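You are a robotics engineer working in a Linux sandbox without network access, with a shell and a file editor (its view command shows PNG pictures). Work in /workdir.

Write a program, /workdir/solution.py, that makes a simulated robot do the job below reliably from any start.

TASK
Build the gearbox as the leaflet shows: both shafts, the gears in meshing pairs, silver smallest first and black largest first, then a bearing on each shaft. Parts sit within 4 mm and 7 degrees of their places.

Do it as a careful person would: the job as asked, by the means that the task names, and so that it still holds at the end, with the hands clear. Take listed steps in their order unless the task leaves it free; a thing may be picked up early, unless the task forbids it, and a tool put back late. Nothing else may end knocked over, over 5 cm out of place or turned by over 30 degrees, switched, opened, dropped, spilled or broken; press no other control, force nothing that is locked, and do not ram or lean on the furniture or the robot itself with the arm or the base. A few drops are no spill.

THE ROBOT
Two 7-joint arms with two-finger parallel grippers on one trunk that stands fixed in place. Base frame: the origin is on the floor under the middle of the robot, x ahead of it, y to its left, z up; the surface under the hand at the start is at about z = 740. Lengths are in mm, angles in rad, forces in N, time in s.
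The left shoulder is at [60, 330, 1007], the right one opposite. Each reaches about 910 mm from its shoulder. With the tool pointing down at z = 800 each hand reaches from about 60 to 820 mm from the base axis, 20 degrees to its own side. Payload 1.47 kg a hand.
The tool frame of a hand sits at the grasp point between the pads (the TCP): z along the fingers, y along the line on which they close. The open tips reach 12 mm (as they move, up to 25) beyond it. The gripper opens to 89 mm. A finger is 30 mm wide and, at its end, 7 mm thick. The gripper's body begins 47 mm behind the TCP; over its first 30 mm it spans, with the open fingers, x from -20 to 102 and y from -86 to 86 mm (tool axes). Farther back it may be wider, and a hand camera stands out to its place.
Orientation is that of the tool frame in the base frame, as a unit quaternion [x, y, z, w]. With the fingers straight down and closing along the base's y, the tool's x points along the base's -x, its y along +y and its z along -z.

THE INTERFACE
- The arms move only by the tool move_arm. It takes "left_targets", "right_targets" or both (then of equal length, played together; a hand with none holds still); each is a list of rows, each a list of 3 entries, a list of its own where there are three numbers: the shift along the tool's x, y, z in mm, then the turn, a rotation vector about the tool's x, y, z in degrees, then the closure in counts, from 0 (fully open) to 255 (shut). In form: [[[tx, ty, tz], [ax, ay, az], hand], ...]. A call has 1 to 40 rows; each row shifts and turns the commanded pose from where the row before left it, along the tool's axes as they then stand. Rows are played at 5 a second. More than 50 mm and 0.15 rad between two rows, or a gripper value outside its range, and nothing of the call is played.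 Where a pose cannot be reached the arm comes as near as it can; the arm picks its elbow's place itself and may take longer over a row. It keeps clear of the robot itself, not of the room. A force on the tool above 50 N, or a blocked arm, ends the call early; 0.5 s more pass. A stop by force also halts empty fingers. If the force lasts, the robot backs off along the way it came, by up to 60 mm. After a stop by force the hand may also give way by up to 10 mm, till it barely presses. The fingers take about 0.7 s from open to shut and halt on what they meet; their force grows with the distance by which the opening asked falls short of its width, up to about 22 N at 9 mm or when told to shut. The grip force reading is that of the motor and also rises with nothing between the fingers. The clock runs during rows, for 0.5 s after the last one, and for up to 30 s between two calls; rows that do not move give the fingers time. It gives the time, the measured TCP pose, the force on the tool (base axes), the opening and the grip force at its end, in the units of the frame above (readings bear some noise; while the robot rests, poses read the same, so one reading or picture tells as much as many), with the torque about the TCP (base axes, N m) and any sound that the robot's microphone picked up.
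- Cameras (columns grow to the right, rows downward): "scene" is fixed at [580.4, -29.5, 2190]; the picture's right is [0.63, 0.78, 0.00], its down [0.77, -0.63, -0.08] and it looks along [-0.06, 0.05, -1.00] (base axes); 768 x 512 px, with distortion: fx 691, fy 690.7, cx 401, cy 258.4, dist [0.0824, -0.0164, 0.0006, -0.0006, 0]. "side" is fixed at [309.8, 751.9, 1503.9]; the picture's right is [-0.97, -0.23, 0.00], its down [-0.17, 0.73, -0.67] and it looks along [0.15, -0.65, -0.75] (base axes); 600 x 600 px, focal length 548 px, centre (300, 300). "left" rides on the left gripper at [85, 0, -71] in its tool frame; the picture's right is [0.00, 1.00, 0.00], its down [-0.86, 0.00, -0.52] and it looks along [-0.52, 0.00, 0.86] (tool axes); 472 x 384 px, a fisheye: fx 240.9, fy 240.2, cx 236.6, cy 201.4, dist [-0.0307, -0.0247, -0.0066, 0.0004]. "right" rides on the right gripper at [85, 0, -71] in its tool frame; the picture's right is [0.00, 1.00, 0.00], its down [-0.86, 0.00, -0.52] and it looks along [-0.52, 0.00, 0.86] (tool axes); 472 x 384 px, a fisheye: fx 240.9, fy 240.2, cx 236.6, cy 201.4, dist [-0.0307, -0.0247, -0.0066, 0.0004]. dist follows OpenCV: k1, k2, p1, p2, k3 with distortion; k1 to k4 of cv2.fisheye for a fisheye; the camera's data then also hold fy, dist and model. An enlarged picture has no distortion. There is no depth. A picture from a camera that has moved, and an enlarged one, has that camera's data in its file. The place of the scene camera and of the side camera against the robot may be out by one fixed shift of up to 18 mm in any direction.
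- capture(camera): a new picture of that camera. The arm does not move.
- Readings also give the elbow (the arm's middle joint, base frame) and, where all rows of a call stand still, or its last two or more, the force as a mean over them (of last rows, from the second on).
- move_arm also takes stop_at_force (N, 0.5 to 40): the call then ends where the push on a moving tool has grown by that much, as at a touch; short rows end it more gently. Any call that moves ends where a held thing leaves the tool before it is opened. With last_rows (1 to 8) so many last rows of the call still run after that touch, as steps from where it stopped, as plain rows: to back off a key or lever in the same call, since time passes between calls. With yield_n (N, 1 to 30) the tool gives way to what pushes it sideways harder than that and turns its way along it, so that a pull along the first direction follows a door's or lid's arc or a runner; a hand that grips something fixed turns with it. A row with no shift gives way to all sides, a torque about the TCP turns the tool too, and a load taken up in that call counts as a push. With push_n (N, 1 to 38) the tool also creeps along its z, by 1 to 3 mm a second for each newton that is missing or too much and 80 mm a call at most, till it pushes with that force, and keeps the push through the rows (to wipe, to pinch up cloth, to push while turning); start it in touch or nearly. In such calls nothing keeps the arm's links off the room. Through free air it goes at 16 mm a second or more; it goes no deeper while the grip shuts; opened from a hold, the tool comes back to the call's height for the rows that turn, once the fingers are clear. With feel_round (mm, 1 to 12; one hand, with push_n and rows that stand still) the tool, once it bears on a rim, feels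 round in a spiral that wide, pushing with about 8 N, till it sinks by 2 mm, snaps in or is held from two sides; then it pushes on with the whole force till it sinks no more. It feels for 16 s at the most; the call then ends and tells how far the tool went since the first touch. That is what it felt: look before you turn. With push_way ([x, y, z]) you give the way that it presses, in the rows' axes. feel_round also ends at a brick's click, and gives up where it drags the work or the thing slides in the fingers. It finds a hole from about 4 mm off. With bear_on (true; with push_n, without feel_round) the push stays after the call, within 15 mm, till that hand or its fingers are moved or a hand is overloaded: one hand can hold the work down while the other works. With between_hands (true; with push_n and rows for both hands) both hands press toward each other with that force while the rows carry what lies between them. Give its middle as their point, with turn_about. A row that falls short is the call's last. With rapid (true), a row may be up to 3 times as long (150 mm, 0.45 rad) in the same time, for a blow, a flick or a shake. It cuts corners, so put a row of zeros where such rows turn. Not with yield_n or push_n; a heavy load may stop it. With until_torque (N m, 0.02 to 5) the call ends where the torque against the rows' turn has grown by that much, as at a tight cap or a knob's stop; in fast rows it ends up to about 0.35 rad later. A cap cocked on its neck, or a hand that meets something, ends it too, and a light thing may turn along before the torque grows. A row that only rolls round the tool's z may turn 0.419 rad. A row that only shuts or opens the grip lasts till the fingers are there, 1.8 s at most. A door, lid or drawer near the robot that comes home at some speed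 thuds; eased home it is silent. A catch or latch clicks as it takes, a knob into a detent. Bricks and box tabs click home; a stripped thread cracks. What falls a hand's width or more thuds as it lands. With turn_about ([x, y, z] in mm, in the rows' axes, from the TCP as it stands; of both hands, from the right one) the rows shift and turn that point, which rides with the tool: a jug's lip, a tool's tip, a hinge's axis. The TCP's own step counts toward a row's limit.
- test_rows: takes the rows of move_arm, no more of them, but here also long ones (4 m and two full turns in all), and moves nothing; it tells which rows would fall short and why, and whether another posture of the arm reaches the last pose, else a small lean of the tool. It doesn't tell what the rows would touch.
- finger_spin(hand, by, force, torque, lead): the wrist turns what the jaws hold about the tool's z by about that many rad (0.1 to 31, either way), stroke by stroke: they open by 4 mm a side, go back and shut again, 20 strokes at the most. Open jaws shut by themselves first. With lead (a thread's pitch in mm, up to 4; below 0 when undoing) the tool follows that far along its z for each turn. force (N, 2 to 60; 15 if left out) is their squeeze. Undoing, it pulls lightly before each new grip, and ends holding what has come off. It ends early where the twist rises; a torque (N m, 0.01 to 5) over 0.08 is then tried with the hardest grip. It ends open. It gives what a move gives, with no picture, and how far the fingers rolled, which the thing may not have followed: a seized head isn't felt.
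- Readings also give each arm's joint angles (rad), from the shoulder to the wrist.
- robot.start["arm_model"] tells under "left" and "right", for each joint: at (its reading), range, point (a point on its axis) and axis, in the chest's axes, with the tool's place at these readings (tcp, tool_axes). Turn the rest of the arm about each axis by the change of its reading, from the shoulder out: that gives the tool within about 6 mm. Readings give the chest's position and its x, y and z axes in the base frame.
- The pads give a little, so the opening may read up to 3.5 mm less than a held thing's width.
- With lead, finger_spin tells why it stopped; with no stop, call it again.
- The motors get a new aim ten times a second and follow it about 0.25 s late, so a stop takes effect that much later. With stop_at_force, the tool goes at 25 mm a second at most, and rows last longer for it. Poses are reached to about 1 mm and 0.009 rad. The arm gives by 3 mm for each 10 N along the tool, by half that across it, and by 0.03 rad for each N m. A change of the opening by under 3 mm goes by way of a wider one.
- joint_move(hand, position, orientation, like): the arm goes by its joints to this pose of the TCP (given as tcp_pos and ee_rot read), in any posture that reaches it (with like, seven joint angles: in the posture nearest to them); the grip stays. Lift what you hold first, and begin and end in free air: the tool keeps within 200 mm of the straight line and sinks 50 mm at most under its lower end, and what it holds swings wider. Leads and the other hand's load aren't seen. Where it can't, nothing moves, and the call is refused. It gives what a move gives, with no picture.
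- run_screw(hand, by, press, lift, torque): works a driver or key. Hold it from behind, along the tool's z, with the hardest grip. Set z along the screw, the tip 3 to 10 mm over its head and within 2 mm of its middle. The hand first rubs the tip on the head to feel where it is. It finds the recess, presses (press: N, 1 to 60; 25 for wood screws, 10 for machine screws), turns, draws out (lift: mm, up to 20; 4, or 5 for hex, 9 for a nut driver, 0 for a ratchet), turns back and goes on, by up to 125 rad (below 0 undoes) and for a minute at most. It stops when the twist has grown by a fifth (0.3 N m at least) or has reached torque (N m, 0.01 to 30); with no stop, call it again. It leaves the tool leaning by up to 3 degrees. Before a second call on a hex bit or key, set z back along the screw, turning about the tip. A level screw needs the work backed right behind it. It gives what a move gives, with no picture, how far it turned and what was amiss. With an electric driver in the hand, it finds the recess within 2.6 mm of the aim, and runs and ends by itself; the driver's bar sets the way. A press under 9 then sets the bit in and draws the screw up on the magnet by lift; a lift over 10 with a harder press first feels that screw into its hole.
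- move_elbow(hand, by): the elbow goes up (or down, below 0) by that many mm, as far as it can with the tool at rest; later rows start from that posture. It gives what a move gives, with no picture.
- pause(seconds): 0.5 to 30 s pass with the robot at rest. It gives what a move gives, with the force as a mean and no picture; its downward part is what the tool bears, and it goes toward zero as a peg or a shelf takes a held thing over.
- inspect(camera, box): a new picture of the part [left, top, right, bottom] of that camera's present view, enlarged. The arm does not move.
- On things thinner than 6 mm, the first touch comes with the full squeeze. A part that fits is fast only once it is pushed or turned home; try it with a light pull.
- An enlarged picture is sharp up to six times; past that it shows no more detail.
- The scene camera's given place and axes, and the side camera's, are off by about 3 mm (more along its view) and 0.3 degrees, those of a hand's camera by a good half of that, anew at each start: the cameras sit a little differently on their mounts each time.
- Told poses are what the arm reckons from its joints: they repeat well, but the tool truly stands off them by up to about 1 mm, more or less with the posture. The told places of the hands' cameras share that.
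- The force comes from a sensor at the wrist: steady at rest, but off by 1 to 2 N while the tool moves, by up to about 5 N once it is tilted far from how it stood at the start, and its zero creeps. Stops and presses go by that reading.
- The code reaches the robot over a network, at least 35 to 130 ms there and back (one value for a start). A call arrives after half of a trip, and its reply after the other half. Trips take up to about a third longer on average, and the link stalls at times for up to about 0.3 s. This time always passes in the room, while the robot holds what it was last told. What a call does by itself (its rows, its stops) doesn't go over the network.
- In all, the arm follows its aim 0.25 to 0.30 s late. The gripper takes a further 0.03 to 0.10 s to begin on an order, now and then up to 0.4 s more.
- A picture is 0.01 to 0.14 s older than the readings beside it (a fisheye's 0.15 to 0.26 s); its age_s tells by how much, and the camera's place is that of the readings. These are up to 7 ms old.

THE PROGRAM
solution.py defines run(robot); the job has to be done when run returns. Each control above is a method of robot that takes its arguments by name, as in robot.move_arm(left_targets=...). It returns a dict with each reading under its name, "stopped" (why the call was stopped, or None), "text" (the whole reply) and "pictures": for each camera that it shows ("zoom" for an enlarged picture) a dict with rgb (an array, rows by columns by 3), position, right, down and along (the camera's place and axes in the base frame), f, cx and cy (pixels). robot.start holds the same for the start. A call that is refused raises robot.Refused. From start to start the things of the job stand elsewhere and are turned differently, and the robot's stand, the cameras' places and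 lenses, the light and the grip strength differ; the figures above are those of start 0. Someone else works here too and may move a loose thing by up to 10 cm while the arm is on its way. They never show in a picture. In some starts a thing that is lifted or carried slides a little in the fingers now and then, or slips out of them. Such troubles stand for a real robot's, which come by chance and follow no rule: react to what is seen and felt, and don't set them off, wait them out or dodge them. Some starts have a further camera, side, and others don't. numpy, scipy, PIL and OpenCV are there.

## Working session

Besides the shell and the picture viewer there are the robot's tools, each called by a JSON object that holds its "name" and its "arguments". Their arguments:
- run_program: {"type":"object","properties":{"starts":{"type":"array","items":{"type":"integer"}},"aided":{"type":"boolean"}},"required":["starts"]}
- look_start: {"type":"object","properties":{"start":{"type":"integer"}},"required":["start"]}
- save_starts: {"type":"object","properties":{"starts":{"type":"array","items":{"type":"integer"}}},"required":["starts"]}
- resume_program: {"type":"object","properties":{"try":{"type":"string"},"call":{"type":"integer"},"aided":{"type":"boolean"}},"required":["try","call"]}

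Start 0 reads:
time: 0.0
left_tcp_pos: [383.1, 260.5, 1078.2]
left_ee_rot: [-0.001, 1.0, 0.0, 0.0]
left_ft_force: [0.0, 0.0, 0.0]
left_moment: [0.0, 0.0, 0.0]
left_opening: 88.8
left_grasp_force: 0.1
left_joint angles: [1.164, -0.695, -0.656, 2.169, -0.401, 1.557, -2.505]
left_elbow: [28.0, 485.8, 1259.2]
right_tcp_pos: [456.2, -78.5, 1016.4]
right_ee_rot: [0.0, 1.0, 0.0, 0.0]
right_ft_force: [0.0, 0.0, 0.0]
right_moment: [0.0, 0.0, 0.0]
right_opening: 88.8
right_grasp_force: 0.1
right_joint angles: [0.494, -0.028, 0.072, 1.93, 0.002, 1.239, -2.576]
right_elbow: [97.0, -306.0, 1301.0]
chest position: [-0.0, -0.0, 1006.9]
chest axes: [[1.0, -0.0002, 0.0], [0.0002, 1.0, 0.0], [0.0, 0.0, 1.0]]
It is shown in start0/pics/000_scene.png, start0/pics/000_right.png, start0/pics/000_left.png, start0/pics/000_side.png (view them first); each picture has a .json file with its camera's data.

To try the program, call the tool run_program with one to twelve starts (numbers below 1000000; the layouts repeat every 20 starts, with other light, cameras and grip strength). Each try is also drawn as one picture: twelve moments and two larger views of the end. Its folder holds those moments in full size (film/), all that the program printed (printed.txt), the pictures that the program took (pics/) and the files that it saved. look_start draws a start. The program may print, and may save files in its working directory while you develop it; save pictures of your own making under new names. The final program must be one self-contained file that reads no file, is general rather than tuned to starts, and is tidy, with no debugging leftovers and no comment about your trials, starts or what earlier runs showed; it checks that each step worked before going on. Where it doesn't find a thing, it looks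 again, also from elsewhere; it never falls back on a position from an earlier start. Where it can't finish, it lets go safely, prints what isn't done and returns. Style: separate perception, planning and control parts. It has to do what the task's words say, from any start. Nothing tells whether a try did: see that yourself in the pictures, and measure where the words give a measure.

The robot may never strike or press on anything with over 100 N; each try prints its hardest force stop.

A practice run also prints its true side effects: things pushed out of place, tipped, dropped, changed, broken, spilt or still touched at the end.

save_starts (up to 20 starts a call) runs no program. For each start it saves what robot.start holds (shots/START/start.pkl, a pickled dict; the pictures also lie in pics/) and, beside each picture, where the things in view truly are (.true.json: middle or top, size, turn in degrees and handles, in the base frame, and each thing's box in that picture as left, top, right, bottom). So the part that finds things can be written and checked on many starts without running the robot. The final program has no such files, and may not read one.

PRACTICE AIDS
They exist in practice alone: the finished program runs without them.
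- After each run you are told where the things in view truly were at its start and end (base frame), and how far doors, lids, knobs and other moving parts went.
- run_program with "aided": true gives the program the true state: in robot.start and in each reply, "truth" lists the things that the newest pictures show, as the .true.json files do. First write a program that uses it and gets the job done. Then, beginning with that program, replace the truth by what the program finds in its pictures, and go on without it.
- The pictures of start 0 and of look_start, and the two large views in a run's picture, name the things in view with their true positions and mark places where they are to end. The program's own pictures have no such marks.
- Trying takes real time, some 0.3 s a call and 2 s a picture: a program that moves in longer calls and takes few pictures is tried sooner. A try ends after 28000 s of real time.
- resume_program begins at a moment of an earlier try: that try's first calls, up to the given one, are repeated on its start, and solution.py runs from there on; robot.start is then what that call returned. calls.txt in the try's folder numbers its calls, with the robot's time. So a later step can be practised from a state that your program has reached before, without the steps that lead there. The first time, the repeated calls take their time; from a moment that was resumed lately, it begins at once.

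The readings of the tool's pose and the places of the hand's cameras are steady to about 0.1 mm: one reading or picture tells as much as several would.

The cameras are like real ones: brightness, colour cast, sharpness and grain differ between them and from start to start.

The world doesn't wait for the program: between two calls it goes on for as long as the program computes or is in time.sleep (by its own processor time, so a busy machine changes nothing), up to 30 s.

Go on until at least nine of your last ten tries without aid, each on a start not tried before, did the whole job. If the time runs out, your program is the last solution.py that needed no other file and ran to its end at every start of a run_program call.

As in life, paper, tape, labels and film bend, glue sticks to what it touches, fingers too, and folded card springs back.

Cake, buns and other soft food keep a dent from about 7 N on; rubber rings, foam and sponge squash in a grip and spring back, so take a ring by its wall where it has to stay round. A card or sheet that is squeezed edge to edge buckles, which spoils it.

```bash
cd /workdir && ls -laR . | head -50 && nproc && free -g && python3 -c "import cv2, numpy, scipy; print(cv2.__version__, numpy.__version__, scipy.__version__)"; python3 --version
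```

```text
.:
total 16
drwxr-xr-x  4 agent agent 4096 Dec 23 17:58 .
drwxr-xr-x 22 root  root  4096 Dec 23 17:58 ..
drwxr-xr-x  2 agent agent 4096 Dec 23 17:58 pics
drwxr-xr-x  3 agent agent 4096 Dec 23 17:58 start0

./pics:
total 8
drwxr-xr-x 2 agent agent 4096 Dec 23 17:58 .
drwxr-xr-x 4 agent agent 4096 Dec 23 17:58 ..

./start0:
total 12
drwxr-xr-x 3 agent agent 4096 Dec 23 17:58 .
drwxr-xr-x 4 agent agent 4096 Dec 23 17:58 ..
drwxr-xr-x 2 agent agent 4096 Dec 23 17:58 pics

./start0/pics:
total 1676
drwxr-xr-x 2 agent agent   4096 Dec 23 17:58 .
drwxr-xr-x 3 agent agent   4096 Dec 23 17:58 ..
-rw-r--r-- 1 agent agent    269 Jan  1  1970 000_left.json
-rw-r--r-- 1 agent agent 284033 Jan  1  1970 000_left.png
-rw-r--r-- 1 agent agent    272 Jan  1  1970 000_right.json
-rw-r--r-- 1 agent agent 269464 Jan  1  1970 000_right.png
-rw-r--r-- 1 agent agent    274 Jan  1  1970 000_scene.json
-rw-r--r-- 1 agent agent 541844 Jan  1  1970 000_scene.png
-rw-r--r-- 1 agent agent    196 Jan  1  1970 000_side.json
-rw-r--r-- 1 agent agent 588359 Jan  1  1970 000_side.png
2
               total        used        free      shared  buff/cache   available
Mem:               3           0           3           0           0           3
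Swap:              0           0           0
4.12.0 2.3.5 1.16.1
Python 3.13.15
```

View /workdir/start0/pics/000_scene.png

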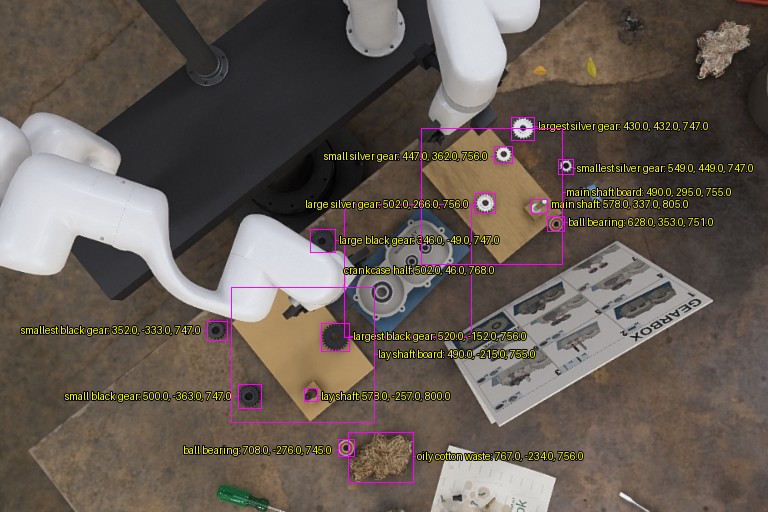

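View /workdir/start0/pics/000_right.png

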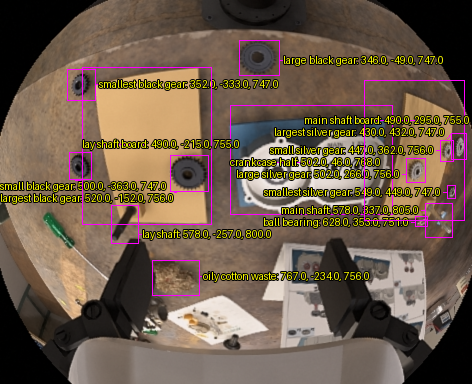

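View /workdir/start0/pics/000_left.png

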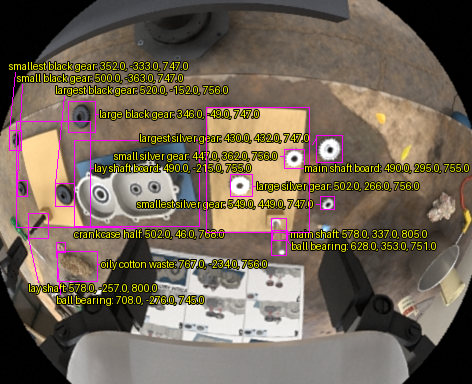

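View /workdir/start0/pics/000_side.png

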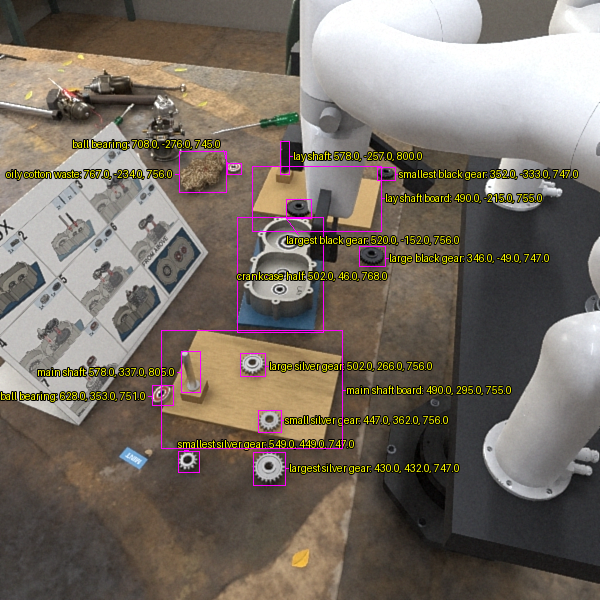

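{"name": "save_starts", "arguments": {"starts": [0,1,2,3,4,5,6,7,8,9,10,11,12,13,14,15,16,17,18,19]}}

```text
shots/0: start.pkl, pics/000_scene.true.json, pics/000_right.true.json, pics/000_left.true.json, pics/000_side.true.json
shots/1: start.pkl, pics/000_scene.true.json, pics/000_right.true.json, pics/000_left.true.json, pics/000_side.true.json
shots/2: start.pkl, pics/000_scene.true.json, pics/000_right.true.json, pics/000_left.true.json, pics/000_side.true.json
shots/3: start.pkl, pics/000_scene.true.json, pics/000_right.true.json, pics/000_left.true.json, pics/000_side.true.json
shots/4: start.pkl, pics/000_scene.true.json, pics/000_right.true.json, pics/000_left.true.json, pics/000_side.true.json
shots/5: start.pkl, pics/000_scene.true.json, pics/000_right.true.json, pics/000_left.true.json, pics/000_side.true.json
shots/6: start.pkl, pics/000_scene.true.json, pics/000_right.true.json, pics/000_left.true.json, pics/000_side.true.json
shots/7: start.pkl, pics/000_scene.true.json, pics/000_right.true.json, pics/000_left.true.json, pics/000_side.true.json
shots/8: start.pkl, pics/000_scene.true.json, pics/000_right.true.json, pics/000_left.true.json, pics/000_side.true.json
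shots/9: start.pkl, pics/000_scene.true.json, pics/000_right.true.json, pics/000_left.true.json, pics/000_side.true.json
shots/10: start.pkl, pics/000_scene.true.json, pics/000_right.true.json, pics/000_left.true.json, pics/000_side.true.json
shots/11: start.pkl, pics/000_scene.true.json, pics/000_right.true.json, pics/000_left.true.json, pics/000_side.true.json
shots/12: start.pkl, pics/000_scene.true.json, pics/000_right.true.json, pics/000_left.true.json, pics/000_side.true.json
shots/13: start.pkl, pics/000_scene.true.json, pics/000_right.true.json, pics/000_left.true.json, pics/000_side.true.json
shots/14: start.pkl, pics/000_scene.true.json, pics/000_right.true.json, pics/000_left.true.json, pics/000_side.true.json
shots/15: start.pkl, pics/000_scene.true.json, pics/000_right.true.json, pics/000_left.true.json, pics/000_side.true.json
shots/16: start.pkl, pics/000_scene.true.json, pics/000_right.true.json, pics/000_left.true.json, pics/000_side.true.json
shots/17: start.pkl, pics/000_scene.true.json, pics/000_right.true.json, pics/000_left.true.json, pics/000_side.true.json
shots/18: start.pkl, pics/000_scene.true.json, pics/000_right.true.json, pics/000_left.true.json, pics/000_side.true.json
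shots/19: start.pkl, pics/000_scene.true.json, pics/000_right.true.json, pics/000_left.true.json, pics/000_side.true.json
```

```bash
cd /workdir && cat start0/pics/*.json; ls -R shots | head -40
```

```text
{"position": [298.0, 260.4, 1148.6], "right": [-0.0, 1.0, 0.0002], "down": [0.8552, -0.0001, 0.5183], "along": [0.5183, 0.0001, -0.8552], "f": 240.9, "cx": 236.6, "cy": 201.4, "fy": 240.2, "dist": [-0.0307, -0.0247, -0.0066, 0.0004], "model": "fisheye", "age_s": 0.173}{"position": [371.2, -78.9, 1087.3], "right": [0.0016, 1.0, -0.0009], "down": [0.8551, -0.001, 0.5185], "along": [0.5185, -0.0016, -0.8551], "f": 240.9, "cx": 236.6, "cy": 201.4, "fy": 240.2, "dist": [-0.0307, -0.0247, -0.0066, 0.0004], "model": "fisheye", "age_s": 0.173}{"position": [580.4, -29.5, 2190.0], "right": [0.6318, 0.7751, 0.0], "down": [0.7724, -0.6296, -0.0834], "along": [-0.0647, 0.0527, -0.9965], "f": 691.0, "cx": 401.0, "cy": 258.4, "fy": 690.7, "dist": [0.0824, -0.0164, 0.0006, -0.0006, 0], "model": "radial", "age_s": 0.041}{"position": [309.8, 751.9, 1503.9], "right": [-0.9738, -0.2273, 0.0], "down": [-0.1695, 0.7261, -0.6664], "along": [0.1514, -0.6489, -0.7456], "f": 548.2, "cx": 300.0, "cy": 300.0, "age_s": 0.03}shots:
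0
1
10
11
12
13
14
15
16
17
18
19
2
3
4
5
6
7
8
9

shots/0:
pics
start.pkl

shots/0/pics:
000_left.json
000_left.png
000_left.true.json
000_right.json
000_right.png
000_right.true.json
000_scene.json
000_scene.png
000_scene.true.json
000_side.json
000_side.png
000_side.true.json
```

```bash
cd /workdir && cat shots/0/pics/000_scene.true.json; echo; python3 -c "
import pickle
d=pickle.load(open('shots/0/start.pkl','rb'))
for k,v in d.items():
    if k=='pictures':
        for c,p in v.items(): print(c,{kk:(vv if kk!='rgb' else vv.shape) for kk,vv in p.items()})
    else: print(k,repr(v))
"
```

```text
{"time_s": 0.0, "things": [{"name": "crankcase half", "centre": [502.0, 46.0, 768.0], "size": [256.0, 140.0, 56.0], "yaw": 96.0, "tilt": 0, "foot_top_z": [740.0, 796.0], "box": [344, 204, 471, 337]}, {"name": "main shaft", "centre": [578.0, 337.0, 805.0], "size": [20.0, 20.0, 108.0], "yaw": -90.0, "tilt": 0, "foot_top_z": [751.0, 859.0], "box": [531, 199, 547, 213]}, {"name": "smallest silver gear", "centre": [549.0, 449.0, 747.0], "size": [29.0, 30.0, 14.0], "yaw": -105.0, "tilt": 0, "foot_top_z": [740.0, 754.0], "box": [558, 159, 573, 174]}, {"name": "small silver gear", "centre": [447.0, 362.0, 756.0], "size": [36.0, 36.0, 14.0], "yaw": 7.0, "tilt": 0, "foot_top_z": [749.0, 763.0], "box": [494, 146, 512, 163]}, {"name": "large silver gear", "centre": [502.0, 266.0, 756.0], "size": [41.0, 42.0, 14.0], "yaw": -139.0, "tilt": 0, "foot_top_z": [749.0, 763.0], "box": [475, 193, 495, 213]}, {"name": "largest silver gear", "centre": [430.0, 432.0, 747.0], "size": [48.0, 47.0, 14.0], "yaw": -150.0, "tilt": 0, "foot_top_z": [740.0, 754.0], "box": [511, 117, 534, 140]}, {"name": "ball bearing", "centre": [628.0, 353.0, 751.0], "size": [32.0, 32.0, 10.0], "yaw": 127.0, "tilt": 24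, "foot_top_z": [737.0, 765.0], "box": [547, 216, 564, 231]}, {"name": "lay shaft", "centre": [578.0, -257.0, 800.0], "size": [20.0, 20.0, 98.0], "yaw": -90.0, "tilt": 0, "foot_top_z": [751.0, 849.0], "box": [304, 388, 317, 401]}, {"name": "largest black gear", "centre": [520.0, -152.0, 756.0], "size": [57.0, 58.0, 14.0], "yaw": 21.0, "tilt": 0, "foot_top_z": [749.0, 763.0], "box": [321, 323, 349, 351]}, {"name": "large black gear", "centre": [346.0, -49.0, 747.0], "size": [52.0, 52.0, 14.0], "yaw": -143.0, "tilt": 0, "foot_top_z": [740.0, 754.0], "box": [310, 229, 335, 252]}, {"name": "small black gear", "centre": [500.0, -363.0, 747.0], "size": [45.0, 46.0, 14.0], "yaw": 150.0, "tilt": 0, "foot_top_z": [740.0, 754.0], "box": [238, 384, 261, 408]}, {"name": "smallest black gear", "centre": [352.0, -333.0, 747.0], "size": [40.0, 39.0, 14.0], "yaw": 151.0, "tilt": 0, "foot_top_z": [740.0, 754.0], "box": [207, 321, 227, 340]}, {"name": "ball bearing", "centre": [708.0, -276.0, 745.0], "size": [32.0, 32.0, 10.0], "yaw": 25.0, "tilt": 0, "foot_top_z": [740.0, 750.0], "box": [338, 439, 354, 456]}, {"name": "lay shaft board", "centre": [490.0, -215.0, 755.0], "size": [170.0, 260.0, 31.0], "yaw": -90.0, "tilt": 0, "foot_top_z": [740.0, 771.0], "box": [231, 287, 374, 422]}, {"name": "main shaft board", "centre": [490.0, 295.0, 755.0], "size": [170.0, 260.0, 31.0], "yaw": -90.0, "tilt": 0, "foot_top_z": [740.0, 771.0], "box": [421, 128, 562, 264]}, {"name": "oily cotton waste", "centre": [767.0, -234.0, 756.0], "corners": [[812.0, -221.0, 748.0], [768.0, -173.0, 760.0], [735.0, -284.0, 750.0], [762.0, -296.0, 754.0]], "top_z": 779.0, "box": [348, 432, 413, 482]}]}
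stopped None
text 'time: 0.0\nleft_tcp_pos: [383.1, 260.5, 1078.2]\nleft_ee_rot: [-0.001, 1.0, 0.0, 0.0]\nleft_ft_force: [0.0, 0.0, 0.0]\nleft_moment: [0.0, 0.0, 0.0]\nleft_opening: 88.8\nleft_grasp_force: 0.1\nleft_joint angles: [1.164, -0.695, -0.656, 2.169, -0.401, 1.557, -2.505]\nleft_elbow: [28.0, 485.8, 1259.2]\nright_tcp_pos: [456.2, -78.5, 1016.4]\nright_ee_rot: [0.0, 1.0, 0.0, 0.0]\nright_ft_force: [0.0, 0.0, 0.0]\nright_moment: [0.0, 0.0, 0.0]\nright_opening: 88.8\nright_grasp_force: 0.1\nright_joint angles: [0.494, -0.028, 0.072, 1.93, 0.002, 1.239, -2.576]\nright_elbow: [97.0, -306.0, 1301.0]\nchest position: [-0.0, -0.0, 1006.9]\nchest axes: [[1.0, -0.0002, 0.0], [0.0002, 1.0, 0.0], [0.0, 0.0, 1.0]]'
time 0.0
left_tcp_pos [383.1, 260.5, 1078.2]
left_ee_rot [-0.001, 1.0, 0.0, 0.0]
left_ft_force [0.0, 0.0, 0.0]
left_moment [0.0, 0.0, 0.0]
left_opening 88.8
left_grasp_force 0.1
left_joint angles [1.164, -0.695, -0.656, 2.169, -0.401, 1.557, -2.505]
left_elbow [28.0, 485.8, 1259.2]
right_tcp_pos [456.2, -78.5, 1016.4]
right_ee_rot [0.0, 1.0, 0.0, 0.0]
right_ft_force [0.0, 0.0, 0.0]
right_moment [0.0, 0.0, 0.0]
right_opening 88.8
right_grasp_force 0.1
right_joint angles [0.494, -0.028, 0.072, 1.93, 0.002, 1.239, -2.576]
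right_elbow [97.0, -306.0, 1301.0]
chest position [-0.0, -0.0, 1006.9]
chest axes [[1.0, -0.0002, 0.0], [0.0002, 1.0, 0.0], [0.0, 0.0, 1.0]]
scene {'position': array([ 580.4,  -29.5, 2190. ]), 'right': array([0.6318, 0.7751, 0.    ]), 'down': array([ 0.7724, -0.6296, -0.0834]), 'along': array([-0.0647,  0.0527, -0.9965]), 'f': 691.0, 'cx': 401.0, 'cy': 258.4, 'fy': 690.7, 'dist': array([ 0.0824, -0.0164,  0.0006, -0.0006,  0.    ]), 'model': 'radial', 'age_s': 0.041, 'rgb': (512, 768, 3)}
right {'position': array([ 371.2,  -78.9, 1087.3]), 'right': array([ 1.6e-03,  1.0e+00, -9.0e-04]), 'down': array([ 0.8551, -0.001 ,  0.5185]), 'along': array([ 0.5185, -0.0016, -0.8551]), 'f': 240.9, 'cx': 236.6, 'cy': 201.4, 'fy': 240.2, 'dist': array([-0.0307, -0.0247, -0.0066,  0.0004]), 'model': 'fisheye', 'age_s': 0.173, 'rgb': (384, 472, 3)}
left {'position': array([ 298. ,  260.4, 1148.6]), 'right': array([-0.e+00,  1.e+00,  2.e-04]), 'down': array([ 8.552e-01, -1.000e-04,  5.183e-01]), 'along': array([ 5.183e-01,  1.000e-04, -8.552e-01]), 'f': 240.9, 'cx': 236.6, 'cy': 201.4, 'fy': 240.2, 'dist': array([-0.0307, -0.0247, -0.0066,  0.0004]), 'model': 'fisheye', 'age_s': 0.173, 'rgb': (384, 472, 3)}
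side {'position': array([ 309.8,  751.9, 1503.9]), 'right': array([-0.9738, -0.2273,  0.    ]), 'down': array([-0.1695,  0.7261, -0.6664]), 'along': array([ 0.1514, -0.6489, -0.7456]), 'f': 548.2, 'cx': 300.0, 'cy': 300.0, 'age_s': 0.03, 'rgb': (600, 600, 3)}
arm_model {'left': {'at': [1.16379, -0.69482, -0.65537, 2.17032, -0.40125, 1.55666, -2.50385], 'range': [[-3.05433, 3.05433], [-2.02458, 2.05949], [-3.05433, 3.05433], [-0.05236, 3.15905], [-3.05433, 3.05433], [-1.65806, 3.10669], [-3.05433, 3.05433]], 'point': [[60.0, 330.0, 0.0], [60.0, 330.0, 0.0], [-14.3, 502.3, 225.1], [27.8, 485.6, 251.7], [322.0, 305.8, 318.2], [322.0, 305.8, 318.2], [383.1, 260.6, 221.1]], 'axis': [[0.0, 0.0, -1.0], [0.9183, 0.3959, 0.0], [0.2535, -0.5879, -0.7682], [0.5427, 0.7438, -0.3902], [-0.8042, 0.5942, 0.0143], [0.5943, 0.8043, 0.0004], [0.0, -0.0005, 1.0]], 'slides': [False, False, False, False, False, False, False], 'tcp': [383.1, 260.7, 71.3], 'tool_axes': [[-1.0, -0.0013, 0.0], [-0.0013, 1.0, 0.0005], [0.0, 0.0005, -1.0]]}, 'right': {'at': [0.4941, -0.02793, 0.07069, 1.92999, 0.00157, 1.23971, -2.57698], 'range': [[-3.05433, 3.05433], [-2.02458, 2.05949], [-3.05433, 3.05433], [-0.05236, 3.15905], [-3.05433, 3.05433], [-1.65806, 3.10669], [-3.05433, 3.05433]], 'point': [[60.0, -330.0, 0.0], [60.0, -330.0, 0.0], [52.8, -333.9, 292.9], [97.1, -305.8, 294.4], [392.0, -119.0, 256.2], [392.0, -119.0, 256.2], [456.2, -78.4, 159.2]], 'axis': [[0.0, 0.0, 1.0], [-0.4743, 0.8804, 0.0], [-0.0247, -0.0133, 0.9996], [-0.5353, 0.8447, -0.002], [0.7991, 0.5056, -0.3253], [-0.5348, 0.845, -0.0004], [0.0001, -0.0005, -1.0]], 'slides': [False, False, False, False, False, False, False], 'tcp': [456.2, -78.5, 9.4], 'tool_axes': [[-1.0, 0.0004, -0.0001], [0.0004, 1.0, -0.0005], [0.0001, -0.0005, -1.0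]]}}
```

{"name": "look_start", "arguments": {"start": 1}}

```text
time: 0.0
left_tcp_pos: [477.7, 239.6, 998.6]
left_ee_rot: [-0.002, 1.0, 0.0, 0.001]
left_ft_force: [0.0, 0.0, 0.0]
left_moment: [0.0, 0.0, 0.0]
left_opening: 88.9
left_grasp_force: 0.1
left_joint angles: [1.576, -0.506, -1.161, 2.101, -0.482, 1.29, -2.529]
left_elbow: [109.2, 453.1, 1273.9]
right_tcp_pos: [438.9, -146.4, 1033.9]
right_ee_rot: [0.0, 1.0, 0.0, 0.0]
right_ft_force: [0.0, 0.0, 0.0]
right_moment: [0.0, 0.0, 0.0]
right_opening: 88.9
right_grasp_force: 0.0
right_joint angles: [1.454, -0.325, -0.876, 2.047, -0.257, 1.314, -2.471]
right_elbow: [93.1, -396.1, 1295.0]
chest position: [-0.1, 0.1, 1007.0]
chest axes: [[1.0, -0.0002, 0.0], [0.0002, 1.0, 0.0], [0.0, 0.0, 1.0]]
pictures: runs/002_start1/pics/000_scene.png, runs/002_start1/pics/000_right.png, runs/002_start1/pics/000_left.png, runs/002_start1/pics/000_side.png
```

View /workdir/runs/002_start1/pics/000_scene.png

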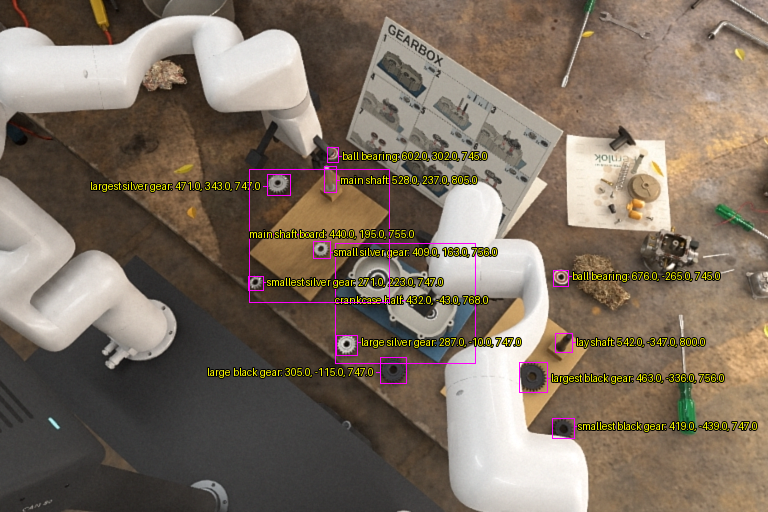

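```bash
cd /workdir && python3 -c "
import json,glob,pickle
for s in range(20):
    d=json.load(open(f'shots/{s}/pics/000_scene.true.json'))
    st=pickle.load(open(f'shots/{s}/start.pkl','rb'))
    print('==',s, [k for k in ('scene','side') if k in st], st['left_tcp_pos'], st['right_tcp_pos'], st['chest position'])
    print('  ; '.join('%s %s y%d%s'%(t['name'].replace('silver gear','S').replace('black gear','B').replace('ball ',''), [int(c) for c in t['centre']], t.get('yaw',0), ' TILT%d'%t['tilt'] if t.get('tilt') else '') for t in d['things']))
"
```

```text
== 0 [] [383.1, 260.5, 1078.2] [456.2, -78.5, 1016.4] [-0.0, -0.0, 1006.9]
crankcase half [502, 46, 768] y96  ; main shaft [578, 337, 805] y-90  ; smallest S [549, 449, 747] y-105  ; small S [447, 362, 756] y7  ; large S [502, 266, 756] y-139  ; largest S [430, 432, 747] y-150  ; bearing [628, 353, 751] y127 TILT24  ; lay shaft [578, -257, 800] y-90  ; largest B [520, -152, 756] y21  ; large B [346, -49, 747] y-143  ; small B [500, -363, 747] y150  ; smallest B [352, -333, 747] y151  ; bearing [708, -276, 745] y25  ; lay shaft board [490, -215, 755] y-90  ; main shaft board [490, 295, 755] y-90  ; oily cotton waste [767, -234, 756] y0
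== 1 [] [477.7, 239.6, 998.6] [438.9, -146.4, 1033.9] [-0.1, 0.1, 1007.0]
crankcase half [432, -43, 768] y-86  ; main shaft [528, 237, 805] y-90  ; smallest S [271, 223, 747] y78  ; small S [409, 163, 756] y55  ; large S [287, -10, 747] y-88  ; largest S [471, 343, 747] y-111  ; bearing [602, 302, 745] y65  ; lay shaft [542, -347, 800] y-92  ; largest B [463, -336, 756] y-150  ; large B [305, -115, 747] y90  ; small B [334, -356, 756] y-34  ; smallest B [419, -439, 747] y60  ; bearing [676, -265, 745] y119  ; main shaft board [440, 195, 755] y-90  ; pebble [562, 347, 742] y-40 TILT25  ; sweet wrapper [583, 359, 740] y0
== 2 [] [489.7, 333.9, 1041.5] [363.7, -144.6, 1082.1] [0.1, 0.0, 1007.1]
crankcase half [391, -1, 768] y99  ; main shaft [528, 287, 805] y-90  ; smallest S [310, 339, 751] y148 TILT32  ; small S [415, 176, 756] y86  ; large S [311, 236, 756] y-161  ; largest S [486, 391, 747] y30  ; bearing [625, 370, 745] y130  ; lay shaft [540, -292, 800] y-89  ; largest B [370, -427, 747] y-155  ; large B [475, -286, 756] y117  ; small B [476, -395, 747] y-103  ; smallest B [312, -238, 752] y22 TILT25  ; bearing [529, 35, 745] y61  ; main shaft board [440, 245, 755] y-90  ; pebble [562, 397, 742] y-40 TILT25  ; sweet wrapper [583, 409, 740] y0
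== 3 [] [387.4, 57.3, 1075.0] [431.6, -314.4, 1033.3] [-0.0, 0.0, 1006.9]
crankcase half [413, 58, 768] y-93  ; main shaft [478, 337, 805] y-90  ; smallest S [318, 395, 747] y143  ; small S [277, 163, 747] y-13  ; large S [294, 17, 747] y-98  ; largest S [324, 316, 756] y-174  ; bearing [538, -21, 745] y-24  ; lay shaft [474, -229, 800] y-87  ; largest B [336, -225, 756] y146  ; large B [441, -368, 747] y107  ; small B [284, -98, 752] y13 TILT20  ; smallest B [326, -331, 747] y-172  ; bearing [616, -339, 745] y55  ; lay shaft board [384, -191, 755] y-87  ; big screwdriver [606, -461, 753] y33  ; oily cotton waste [667, -234, 756] y0
== 4 [] [376.8, 106.3, 1096.1] [420.2, -195.3, 1041.7] [0.2, 0.1, 1006.9]
crankcase half [463, -21, 768] y-89  ; main shaft [528, 311, 805] y-77  ; smallest S [325, -14, 747] y-132  ; small S [469, 233, 756] y-165  ; large S [340, 73, 747] y-26  ; largest S [341, 303, 756] y-21  ; bearing [597, -61, 745] y-59  ; lay shaft [528, -307, 800] y-90  ; largest B [320, -92, 747] y-157  ; large B [301, -211, 753] y31 TILT20  ; small B [427, -203, 756] y46  ; smallest B [336, -325, 756] y-74  ; bearing [681, -133, 745] y-165  ; lay shaft board [440, -265, 755] y-90  ; main shaft board [452, 250, 755] y-77  ; oily cotton waste [717, -284, 756] y0
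== 5 [] [406.1, 222.0, 1092.5] [372.8, -120.7, 1089.9] [0.1, -0.1, 1007.1]
crankcase half [410, -10, 768] y-90  ; main shaft [478, 287, 805] y-90  ; smallest S [391, 273, 756] y-151  ; small S [378, 379, 747] y-67  ; large S [250, 98, 747] y3  ; largest S [282, 344, 751] y81 TILT14  ; bearing [554, 109, 745] y15  ; lay shaft [472, -297, 800] y-91  ; largest B [400, -301, 756] y-101  ; large B [291, -43, 747] y33  ; small B [412, -410, 747] y-61  ; smallest B [233, -303, 747] y-65  ; bearing [581, -178, 745] y166  ; main shaft board [390, 245, 755] y-90  ; lay shaft board [385, -254, 755] y-91  ; gearbox leaflet [695, 124, 873] y-91
== 6 [] [431.5, 166.7, 1047.1] [417.2, -200.4, 1051.3] [0.0, -0.1, 1007.0]
crankcase half [425, -50, 768] y-94  ; main shaft [478, 237, 805] y-90  ; smallest S [261, -34, 747] y-175  ; small S [438, 334, 747] y-88  ; large S [280, 99, 752] y-131 TILT22  ; largest S [286, 323, 747] y177  ; bearing [533, 137, 750] y98 TILT19  ; lay shaft [472, -364, 800] y-93  ; largest B [396, -416, 751] y50 TILT13  ; large B [271, -134, 747] y-53  ; small B [309, -236, 756] y-135  ; smallest B [280, -426, 747] y138  ; bearing [489, -241, 754] y-26  ; main shaft board [390, 195, 755] y-90  ; lay shaft board [387, -317, 755] y-93  ; gearbox leaflet [701, 96, 873] y-98
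== 7 [] [428.8, 173.6, 1066.1] [484.2, -226.6, 1005.6] [0.0, 0.1, 1007.0]
crankcase half [397, -54, 768] y20  ; main shaft [478, 237, 805] y-90  ; smallest S [243, 153, 747] y-83  ; small S [281, 355, 747] y-167  ; large S [380, 286, 754] y-50 TILT28  ; largest S [411, 370, 747] y-43  ; bearing [519, 157, 754] y-140  ; lay shaft [478, -357, 800] y-90  ; largest B [390, -300, 756] y113  ; large B [272, -255, 756] y-22  ; small B [400, -436, 747] y93  ; smallest B [323, -427, 747] y-5  ; bearing [529, -202, 745] y-111  ; lay shaft board [390, -315, 755] y-90  ; main shaft board [390, 195, 755] y-90  ; oily cotton waste [667, -334, 756] y0
== 8 [] [461.8, -30.3, 1001.7] [413.0, -383.8, 1038.1] [-0.1, 0.1, 1006.9]
crankcase half [436, -174, 768] y-100  ; main shaft [528, 137, 805] y-90  ; smallest S [293, -20, 747] y-29  ; small S [419, 2, 753] y-115 TILT30  ; large S [339, 266, 747] y90  ; largest S [498, 13, 756] y-156  ; bearing [566, 5, 751] y145 TILT27  ; lay shaft [528, -457, 800] y-90  ; largest B [417, -596, 747] y56  ; large B [385, -491, 756] y52  ; small B [473, -467, 756] y93  ; smallest B [305, -541, 747] y-158  ; bearing [581, -497, 750] y-20 TILT21  ; main shaft board [440, 95, 755] y-90  ; lay shaft board [440, -415, 755] y-90  ; gearbox leaflet [752, -32, 873] y-85
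== 9 [] [422.6, 188.1, 1025.3] [411.6, -211.0, 1066.5] [-0.0, 0.0, 1006.9]
crankcase half [521, -140, 768] y-89  ; main shaft [578, 137, 805] y-90  ; smallest S [339, 112, 747] y176  ; small S [453, 249, 747] y141  ; large S [363, 49, 756] y-67  ; largest S [492, 53, 756] y-21  ; bearing [574, 283, 745] y-123  ; lay shaft [578, -457, 800] y-90  ; largest B [381, -165, 747] y30  ; large B [394, -267, 747] y-83  ; small B [517, -581, 747] y-111  ; smallest B [369, -348, 756] y-31  ; bearing [647, -228, 745] y-40  ; main shaft board [490, 95, 755] y-90  ; fallen leaf [355, 342, 742] y-125  ; pebble [612, 247, 742] y-40 TILT25
== 10 [] [510.0, 48.9, 1026.9] [368.7, -325.8, 1102.3] [-0.2, 0.0, 1007.1]
crankcase half [362, -87, 768] y33  ; main shaft [478, 187, 805] y-90  ; smallest S [326, 216, 756] y41  ; small S [235, 129, 747] y-11  ; large S [446, 245, 750] y-153 TILT15  ; largest S [469, 109, 756] y-82  ; bearing [549, 15, 745] y-127  ; lay shaft [478, -407, 800] y-90  ; largest B [306, -391, 756] y76  ; large B [325, -542, 747] y109  ; small B [400, -270, 753] y129 TILT21  ; smallest B [310, -309, 756] y43  ; bearing [562, -275, 745] y-40  ; gearbox leaflet [693, 26, 873] y-90  ; main shaft board [390, 145, 755] y-90  ; lay shaft board [390, -365, 755] y-90
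== 11 [] [450.9, 103.2, 1010.4] [402.2, -291.4, 1101.2] [-0.2, -0.1, 1006.9]
crankcase half [569, -148, 768] y-81  ; main shaft [578, 137, 805] y-90  ; smallest S [526, 273, 747] y-90  ; small S [467, 185, 754] y123 TILT35  ; large S [423, -208, 747] y7  ; largest S [382, 131, 756] y-128  ; bearing [628, 108, 751] y-42 TILT24  ; lay shaft [583, -449, 800] y-94  ; largest B [407, -340, 756] y-44  ; large B [366, -118, 747] y-23  ; small B [498, -551, 747] y-172  ; smallest B [546, -401, 756] y-1  ; bearing [584, -533, 745] y-16  ; main shaft board [490, 95, 755] y-90  ; pebble [612, 247, 742] y-40 TILT25  ; sweet wrapper [633, 259, 740] y0
== 12 [] [444.1, 130.0, 997.5] [476.4, -319.4, 997.9] [0.0, 0.1, 1006.9]
crankcase half [510, -60, 768] y-90  ; main shaft [578, 237, 805] y-90  ; smallest S [371, 150, 756] y-115  ; small S [354, -42, 747] y89  ; large S [473, 167, 756] y-148  ; largest S [497, 356, 747] y-71  ; bearing [632, 26, 745] y-73  ; lay shaft [578, -357, 800] y-90  ; largest B [511, -349, 756] y61  ; large B [379, -169, 747] y-48  ; small B [513, -461, 747] y120  ; smallest B [336, -323, 747] y-176  ; bearing [661, -234, 745] y-111  ; lay shaft board [490, -315, 755] y-90  ; main shaft board [490, 195, 755] y-90  ; pebble [612, 347, 742] y-40 TILT25
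== 13 [] [420.5, 193.8, 1023.4] [421.3, -191.8, 1044.8] [-0.1, 0.1, 1007.0]
crankcase half [559, -18, 768] y93  ; main shaft [628, 287, 805] y-90  ; smallest S [525, 170, 756] y18  ; small S [383, 270, 747] y32  ; large S [438, -25, 747] y-10  ; largest S [531, 287, 756] y-109  ; bearing [670, 164, 752] y55 TILT32  ; lay shaft [645, -319, 800] y-91  ; largest B [433, -100, 747] y-103  ; large B [564, -229, 756] y-68  ; small B [542, -436, 747] y-93  ; smallest B [422, -378, 747] y53  ; bearing [704, -144, 745] y101  ; main shaft board [540, 245, 755] y-90  ; lay shaft board [558, -275, 755] y-91  ; fallen leaf [405, 492, 742] y-125
== 14 [] [378.8, 97.9, 1081.6] [411.6, -211.4, 1070.0] [0.1, -0.1, 1007.2]
crankcase half [467, -92, 768] y8  ; main shaft [578, 187, 805] y-90  ; smallest S [348, 140, 750] y172 TILT20  ; small S [550, 244, 750] y-92 TILT18  ; large S [436, 98, 756] y-165  ; largest S [501, 67, 756] y83  ; bearing [612, 122, 754] y41  ; lay shaft [578, -407, 800] y-90  ; largest B [492, -323, 756] y-90  ; large B [357, -235, 747] y68  ; small B [439, -229, 747] y168  ; smallest B [537, -500, 747] y-7  ; bearing [673, -384, 745] y76  ; main shaft board [490, 145, 755] y-90  ; lay shaft board [490, -365, 755] y-90
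== 15 [] [356.9, 160.7, 1102.5] [434.0, -233.3, 1078.8] [0.1, 0.1, 1007.0]
crankcase half [422, -58, 768] y122  ; main shaft [478, 237, 805] y-90  ; smallest S [365, 348, 747] y120  ; small S [421, 266, 756] y-86  ; large S [233, 97, 747] y-42  ; largest S [311, 227, 756] y70  ; bearing [550, 183, 745] y87  ; lay shaft [478, -357, 800] y-90  ; largest B [312, -482, 747] y-58  ; large B [250, -84, 747] y-177  ; small B [324, -243, 756] y-81  ; smallest B [430, -431, 747] y-137  ; bearing [491, -243, 754] y-24  ; lay shaft board [390, -315, 755] y-90  ; main shaft board [390, 195, 755] y-90  ; oily cotton waste [667, -334, 756] y0
== 16 [] [396.5, 238.5, 1052.9] [423.0, -187.9, 1055.0] [-0.0, 0.1, 1007.1]
crankcase half [468, 102, 768] y-87  ; main shaft [528, 387, 805] y-90  ; smallest S [502, 287, 756] y-176  ; small S [350, 117, 747] y108  ; large S [311, 260, 754] y-143 TILT28  ; largest S [380, 487, 747] y140  ; bearing [587, 24, 745] y155  ; lay shaft [528, -207, 800] y-90  ; largest B [498, -305, 747] y-74  ; large B [324, 21, 747] y-21  ; small B [309, -325, 747] y-47  ; smallest B [478, -117, 756] y-8  ; bearing [556, -160, 754] y-84  ; lay shaft board [440, -165, 755] y-90  ; main shaft board [440, 345, 755] y-90  ; gearbox leaflet [740, 251, 873] y-90
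== 17 [] [436.3, 230.3, 1002.5] [531.1, -275.5, 1003.6] [0.1, 0.1, 1007.0]
crankcase half [464, 33, 768] y-90  ; main shaft [528, 337, 805] y-90  ; smallest S [424, 433, 747] y152  ; small S [431, 304, 756] y-109  ; large S [475, 211, 756] y94  ; largest S [316, 335, 756] y-105  ; bearing [573, 49, 745] y2  ; lay shaft [528, -257, 800] y-90  ; largest B [328, 99, 747] y-48  ; large B [443, -234, 756] y-107  ; small B [400, -352, 747] y149  ; smallest B [519, -338, 747] y-156  ; bearing [598, -168, 745] y-105  ; main shaft board [440, 295, 755] y-90  ; lay shaft board [440, -215, 755] y-90  ; oily cotton waste [717, -234, 756] y0
== 18 [] [371.7, 125.2, 1084.2] [546.3, -284.1, 1008.9] [-0.0, -0.0, 1007.0]
crankcase half [453, -95, 768] y-92  ; main shaft [528, 187, 805] y-90  ; smallest S [468, 112, 756] y145  ; small S [303, -13, 747] y-5  ; large S [332, -171, 747] y-171  ; largest S [419, 227, 756] y80  ; bearing [573, 58, 751] y11 TILT26  ; lay shaft [528, -407, 800] y-90  ; largest B [321, -246, 747] y-108  ; large B [320, -91, 747] y46  ; small B [514, -332, 756] y156  ; smallest B [321, -407, 756] y-25  ; bearing [583, -107, 745] y63  ; lay shaft board [440, -365, 755] y-90  ; oily cotton waste [717, -384, 756] y0  ; main shaft board [440, 145, 755] y-90
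== 19 [] [474.2, 127.3, 1058.8] [471.0, -298.9, 1019.8] [-0.1, 0.0, 1007.1]
crankcase half [460, -60, 768] y-90  ; main shaft [528, 237, 805] y-90  ; smallest S [330, 130, 756] y165  ; small S [360, 272, 756] y-146  ; large S [385, 102, 753] y-8 TILT26  ; largest S [312, 54, 747] y116  ; bearing [609, 165, 745] y75  ; lay shaft [528, -357, 800] y-90  ; largest B [449, -471, 747] y145  ; large B [322, -267, 756] y-40  ; small B [307, -94, 747] y-18  ; smallest B [347, -376, 756] y46  ; bearing [573, -281, 753] y33 TILT36  ; lay shaft board [440, -315, 755] y-90  ; main shaft board [440, 195, 755] y-90  ; gearbox leaflet [745, 92, 873] y-90
```

```bash
cd /workdir && cat > solution.py <<'EOF'
import numpy as np
from PIL import Image
def save(r, name):
    for k,p in r['pictures'].items():
        Image.fromarray(p['rgb']).save(f'{name}_{k}.png')
        print(name,k,{a:b for a,b in p.items() if a!='rgb'}, p['rgb'].shape)
def run(robot):
    print(robot.start.keys())
    print([m for m in dir(robot) if not m.startswith('_')])
    r=robot.inspect(camera='scene', box=[430,230,720,430]); save(r,'leaf'); print(r['text'])
    r=robot.inspect(camera='scene', box=[340,200,480,340]); save(r,'case')
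    r=robot.inspect(camera='side', box=[0,120,230,430]); save(r,'leafside')
    r=robot.inspect(camera='side', box=[220,200,340,340]); save(r,'caseside')
    r=robot.inspect(camera='side', box=[140,330,300,490]); save(r,'mainside')
    r=robot.inspect(camera='left', box=[120,240,330,350]); save(r,'leafleft')
    r=robot.capture(camera='left'); save(r,'left'); print(r.keys())
EOF
```

```text
(no output)
```

{"name": "run_program", "arguments": {"starts": [0], "aided": true}}

```text
start 0: the program ran to its end; ended at 2 s after 7 calls; force stops 0; side effects: none; picture: runs/003_start0/film.png
truly, at the start (base frame, mm): crankcase half middle [502.0, 46.0, 768.0], turned 96.0 degrees; main shaft middle [578.0, 337.0, 805.0], turned -90.0 degrees; smallest silver gear middle [549.0, 449.0, 747.0], turned -105.0 degrees; small silver gear middle [447.0, 362.0, 756.0], turned 7.0 degrees; large silver gear middle [502.0, 266.0, 756.0], turned -139.0 degrees; largest silver gear middle [430.0, 432.0, 747.0], turned -150.0 degrees; ball bearing middle [628.0, 353.0, 751.0], turned 127.0 degrees; lay shaft middle [578.0, -257.0, 800.0], turned -90.0 degrees; largest black gear middle [520.0, -152.0, 756.0], turned 21.0 degrees; large black gear middle [346.0, -49.0, 747.0], turned -143.0 degrees; small black gear middle [500.0, -363.0, 747.0], turned 150.0 degrees; smallest black gear middle [352.0, -333.0, 747.0], turned 151.0 degrees; ball bearing middle [708.0, -276.0, 745.0], turned 25.0 degrees; lay shaft board middle [490.0, -215.0, 755.0], turned -90.0 degrees; main shaft board middle [490.0, 295.0, 755.0], turned -90.0 degrees; oily cotton waste middle [767.0, -234.0, 756.0]
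truly, at the end (base frame, mm): crankcase half middle [502.0, 46.0, 768.0], turned 96.0 degrees; main shaft middle [578.0, 337.0, 805.0], turned -90.0 degrees; smallest silver gear middle [549.0, 449.0, 747.0], turned -105.0 degrees; small silver gear middle [447.0, 362.0, 756.0], turned 7.0 degrees; large silver gear middle [502.0, 266.0, 756.0], turned -139.0 degrees; largest silver gear middle [430.0, 432.0, 747.0], turned -150.0 degrees; ball bearing middle [628.0, 353.0, 751.0], turned 127.0 degrees; lay shaft middle [578.0, -257.0, 800.0], turned -90.0 degrees; largest black gear middle [520.0, -152.0, 756.0], turned 21.0 degrees; large black gear middle [346.0, -49.0, 747.0], turned -143.0 degrees; small black gear middle [500.0, -363.0, 747.0], turned 150.0 degrees; smallest black gear middle [352.0, -333.0, 747.0], turned 151.0 degrees; ball bearing middle [708.0, -276.0, 745.0], turned 25.0 degrees; lay shaft board middle [490.0, -215.0, 755.0], turned -90.0 degrees; main shaft board middle [490.0, 295.0, 755.0], turned -90.0 degrees; oily cotton waste middle [767.0, -234.0, 756.0]
dict_keys(['stopped', 'text', 'time', 'left_tcp_pos', 'left_ee_rot', 'left_ft_force', 'left_moment', 'left_opening', 'left_grasp_force', 'left_joint angles', 'left_elbow', 'right_tcp_pos', 'right_ee_rot', 'right_ft_force', 'right_moment', 'right_opening', 'right_grasp_force', 'right_joint angles', 'right_elbow', 'chest position', 'chest axes', 'truth', 'pictures', 'arm_model'])
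['Refused', 'start']
leaf zoom {'position': array([ 580.4,  -29.5, 2190. ]), 'right': array([0.6318, 0.7751, 0.    ]), 'down': array([ 0.7724, -0.6296, -0.0834]), 'along': array([-0.0647,  0.0527, -0.9965]), 'f': 1776.1, 'cx': -56.9, 'cy': 73.0, 'age_s': 0.044} (512, 768, 3)
2.57 times; it has an f, cx and cy of its own
case zoom {'position': array([ 580.4,  -29.5, 2190. ]), 'right': array([0.6318, 0.7751, 0.    ]), 'down': array([ 0.7724, -0.6296, -0.0834]), 'along': array([-0.0647,  0.0527, -0.9965]), 'f': 2529.7, 'cx': 351.0, 'cy': 213.6, 'age_s': 0.039} (512, 768, 3)
leafside zoom {'position': array([ 309.8,  751.9, 1503.9]), 'right': array([-0.9738, -0.2273,  0.    ]), 'down': array([-0.1695,  0.7261, -0.6664]), 'along': array([ 0.1514, -0.6489, -0.7456]), 'f': 1061.1, 'cx': 580.6, 'cy': 348.4, 'age_s': 0.032} (600, 600, 3)
caseside zoom {'position': array([ 309.8,  751.9, 1503.9]), 'right': array([-0.9738, -0.2273,  0.    ]), 'down': array([-0.1695,  0.7261, -0.6664]), 'along': array([ 0.1514, -0.6489, -0.7456]), 'f': 2349.5, 'cx': 385.7, 'cy': 428.6, 'age_s': 0.039} (600, 600, 3)
mainside zoom {'position': array([ 309.8,  751.9, 1503.9]), 'right': array([-0.9738, -0.2273,  0.    ]), 'down': array([-0.1695,  0.7261, -0.6664]), 'along': array([ 0.1514, -0.6489, -0.7456]), 'f': 2055.8, 'cx': 600.0, 'cy': -112.5, 'age_s': 0.02} (600, 600, 3)
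leafleft zoom {'position': array([ 298. ,  260.5, 1148.6]), 'right': array([-3.e-04,  1.e+00,  2.e-04]), 'down': array([8.552e-01, 1.000e-04, 5.183e-01]), 'along': array([ 5.183e-01,  3.000e-04, -8.552e-01]), 'f': 412.4, 'cx': 268.0, 'cy': 30.9, 'age_s': 0.187} (472, 472, 3)
left left {'position': array([ 298. ,  260.5, 1148.6]), 'right': array([-3.e-04,  1.e+00,  2.e-04]), 'down': array([8.552e-01, 1.000e-04, 5.183e-01]), 'along': array([ 5.183e-01,  2.000e-04, -8.552e-01]), 'f': 240.9, 'cx': 236.6, 'cy': 201.4, 'fy': 240.2, 'dist': array([-0.0307, -0.0247, -0.0066,  0.0004]), 'model': 'fisheye', 'age_s': 0.188} (384, 472, 3)
dict_keys(['stopped', 'text', 'taken', 'truth', 'pictures'])
```

```bash
cd /workdir && ls -R runs/003_start0; cat runs/003_start0/calls.txt
```

```text
runs/003_start0:
calls.txt
case_zoom.png
caseside_zoom.png
film
film.png
leaf_zoom.png
leafleft_zoom.png
leafside_zoom.png
left_left.png
mainside_zoom.png
pics
printed.txt
solution.py

runs/003_start0/film:
00_0s.png
01_0s.png
02_0s.png
03_0s.png
04_0s.png
05_0s.png
06_2s.png
07_2s.png
08_2s.png
09_2s.png
10_2s.png
11_2s.png

runs/003_start0/pics:
000_left.json
000_left.png
000_right.json
000_right.png
000_scene.json
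000_scene.png
000_side.json
000_side.png
001_zoom.json
001_zoom.png
002_zoom.json
002_zoom.png
003_zoom.json
003_zoom.png
004_zoom.json
004_zoom.png
005_zoom.json
005_zoom.png
006_zoom.json
006_zoom.png
007_left.json
007_left.png
1 0.1 s inspect
2 0.3 s inspect
3 0.6 s inspect
4 0.8 s inspect
5 1.1 s inspect
6 1.4 s inspect
7 1.6 s capture
```

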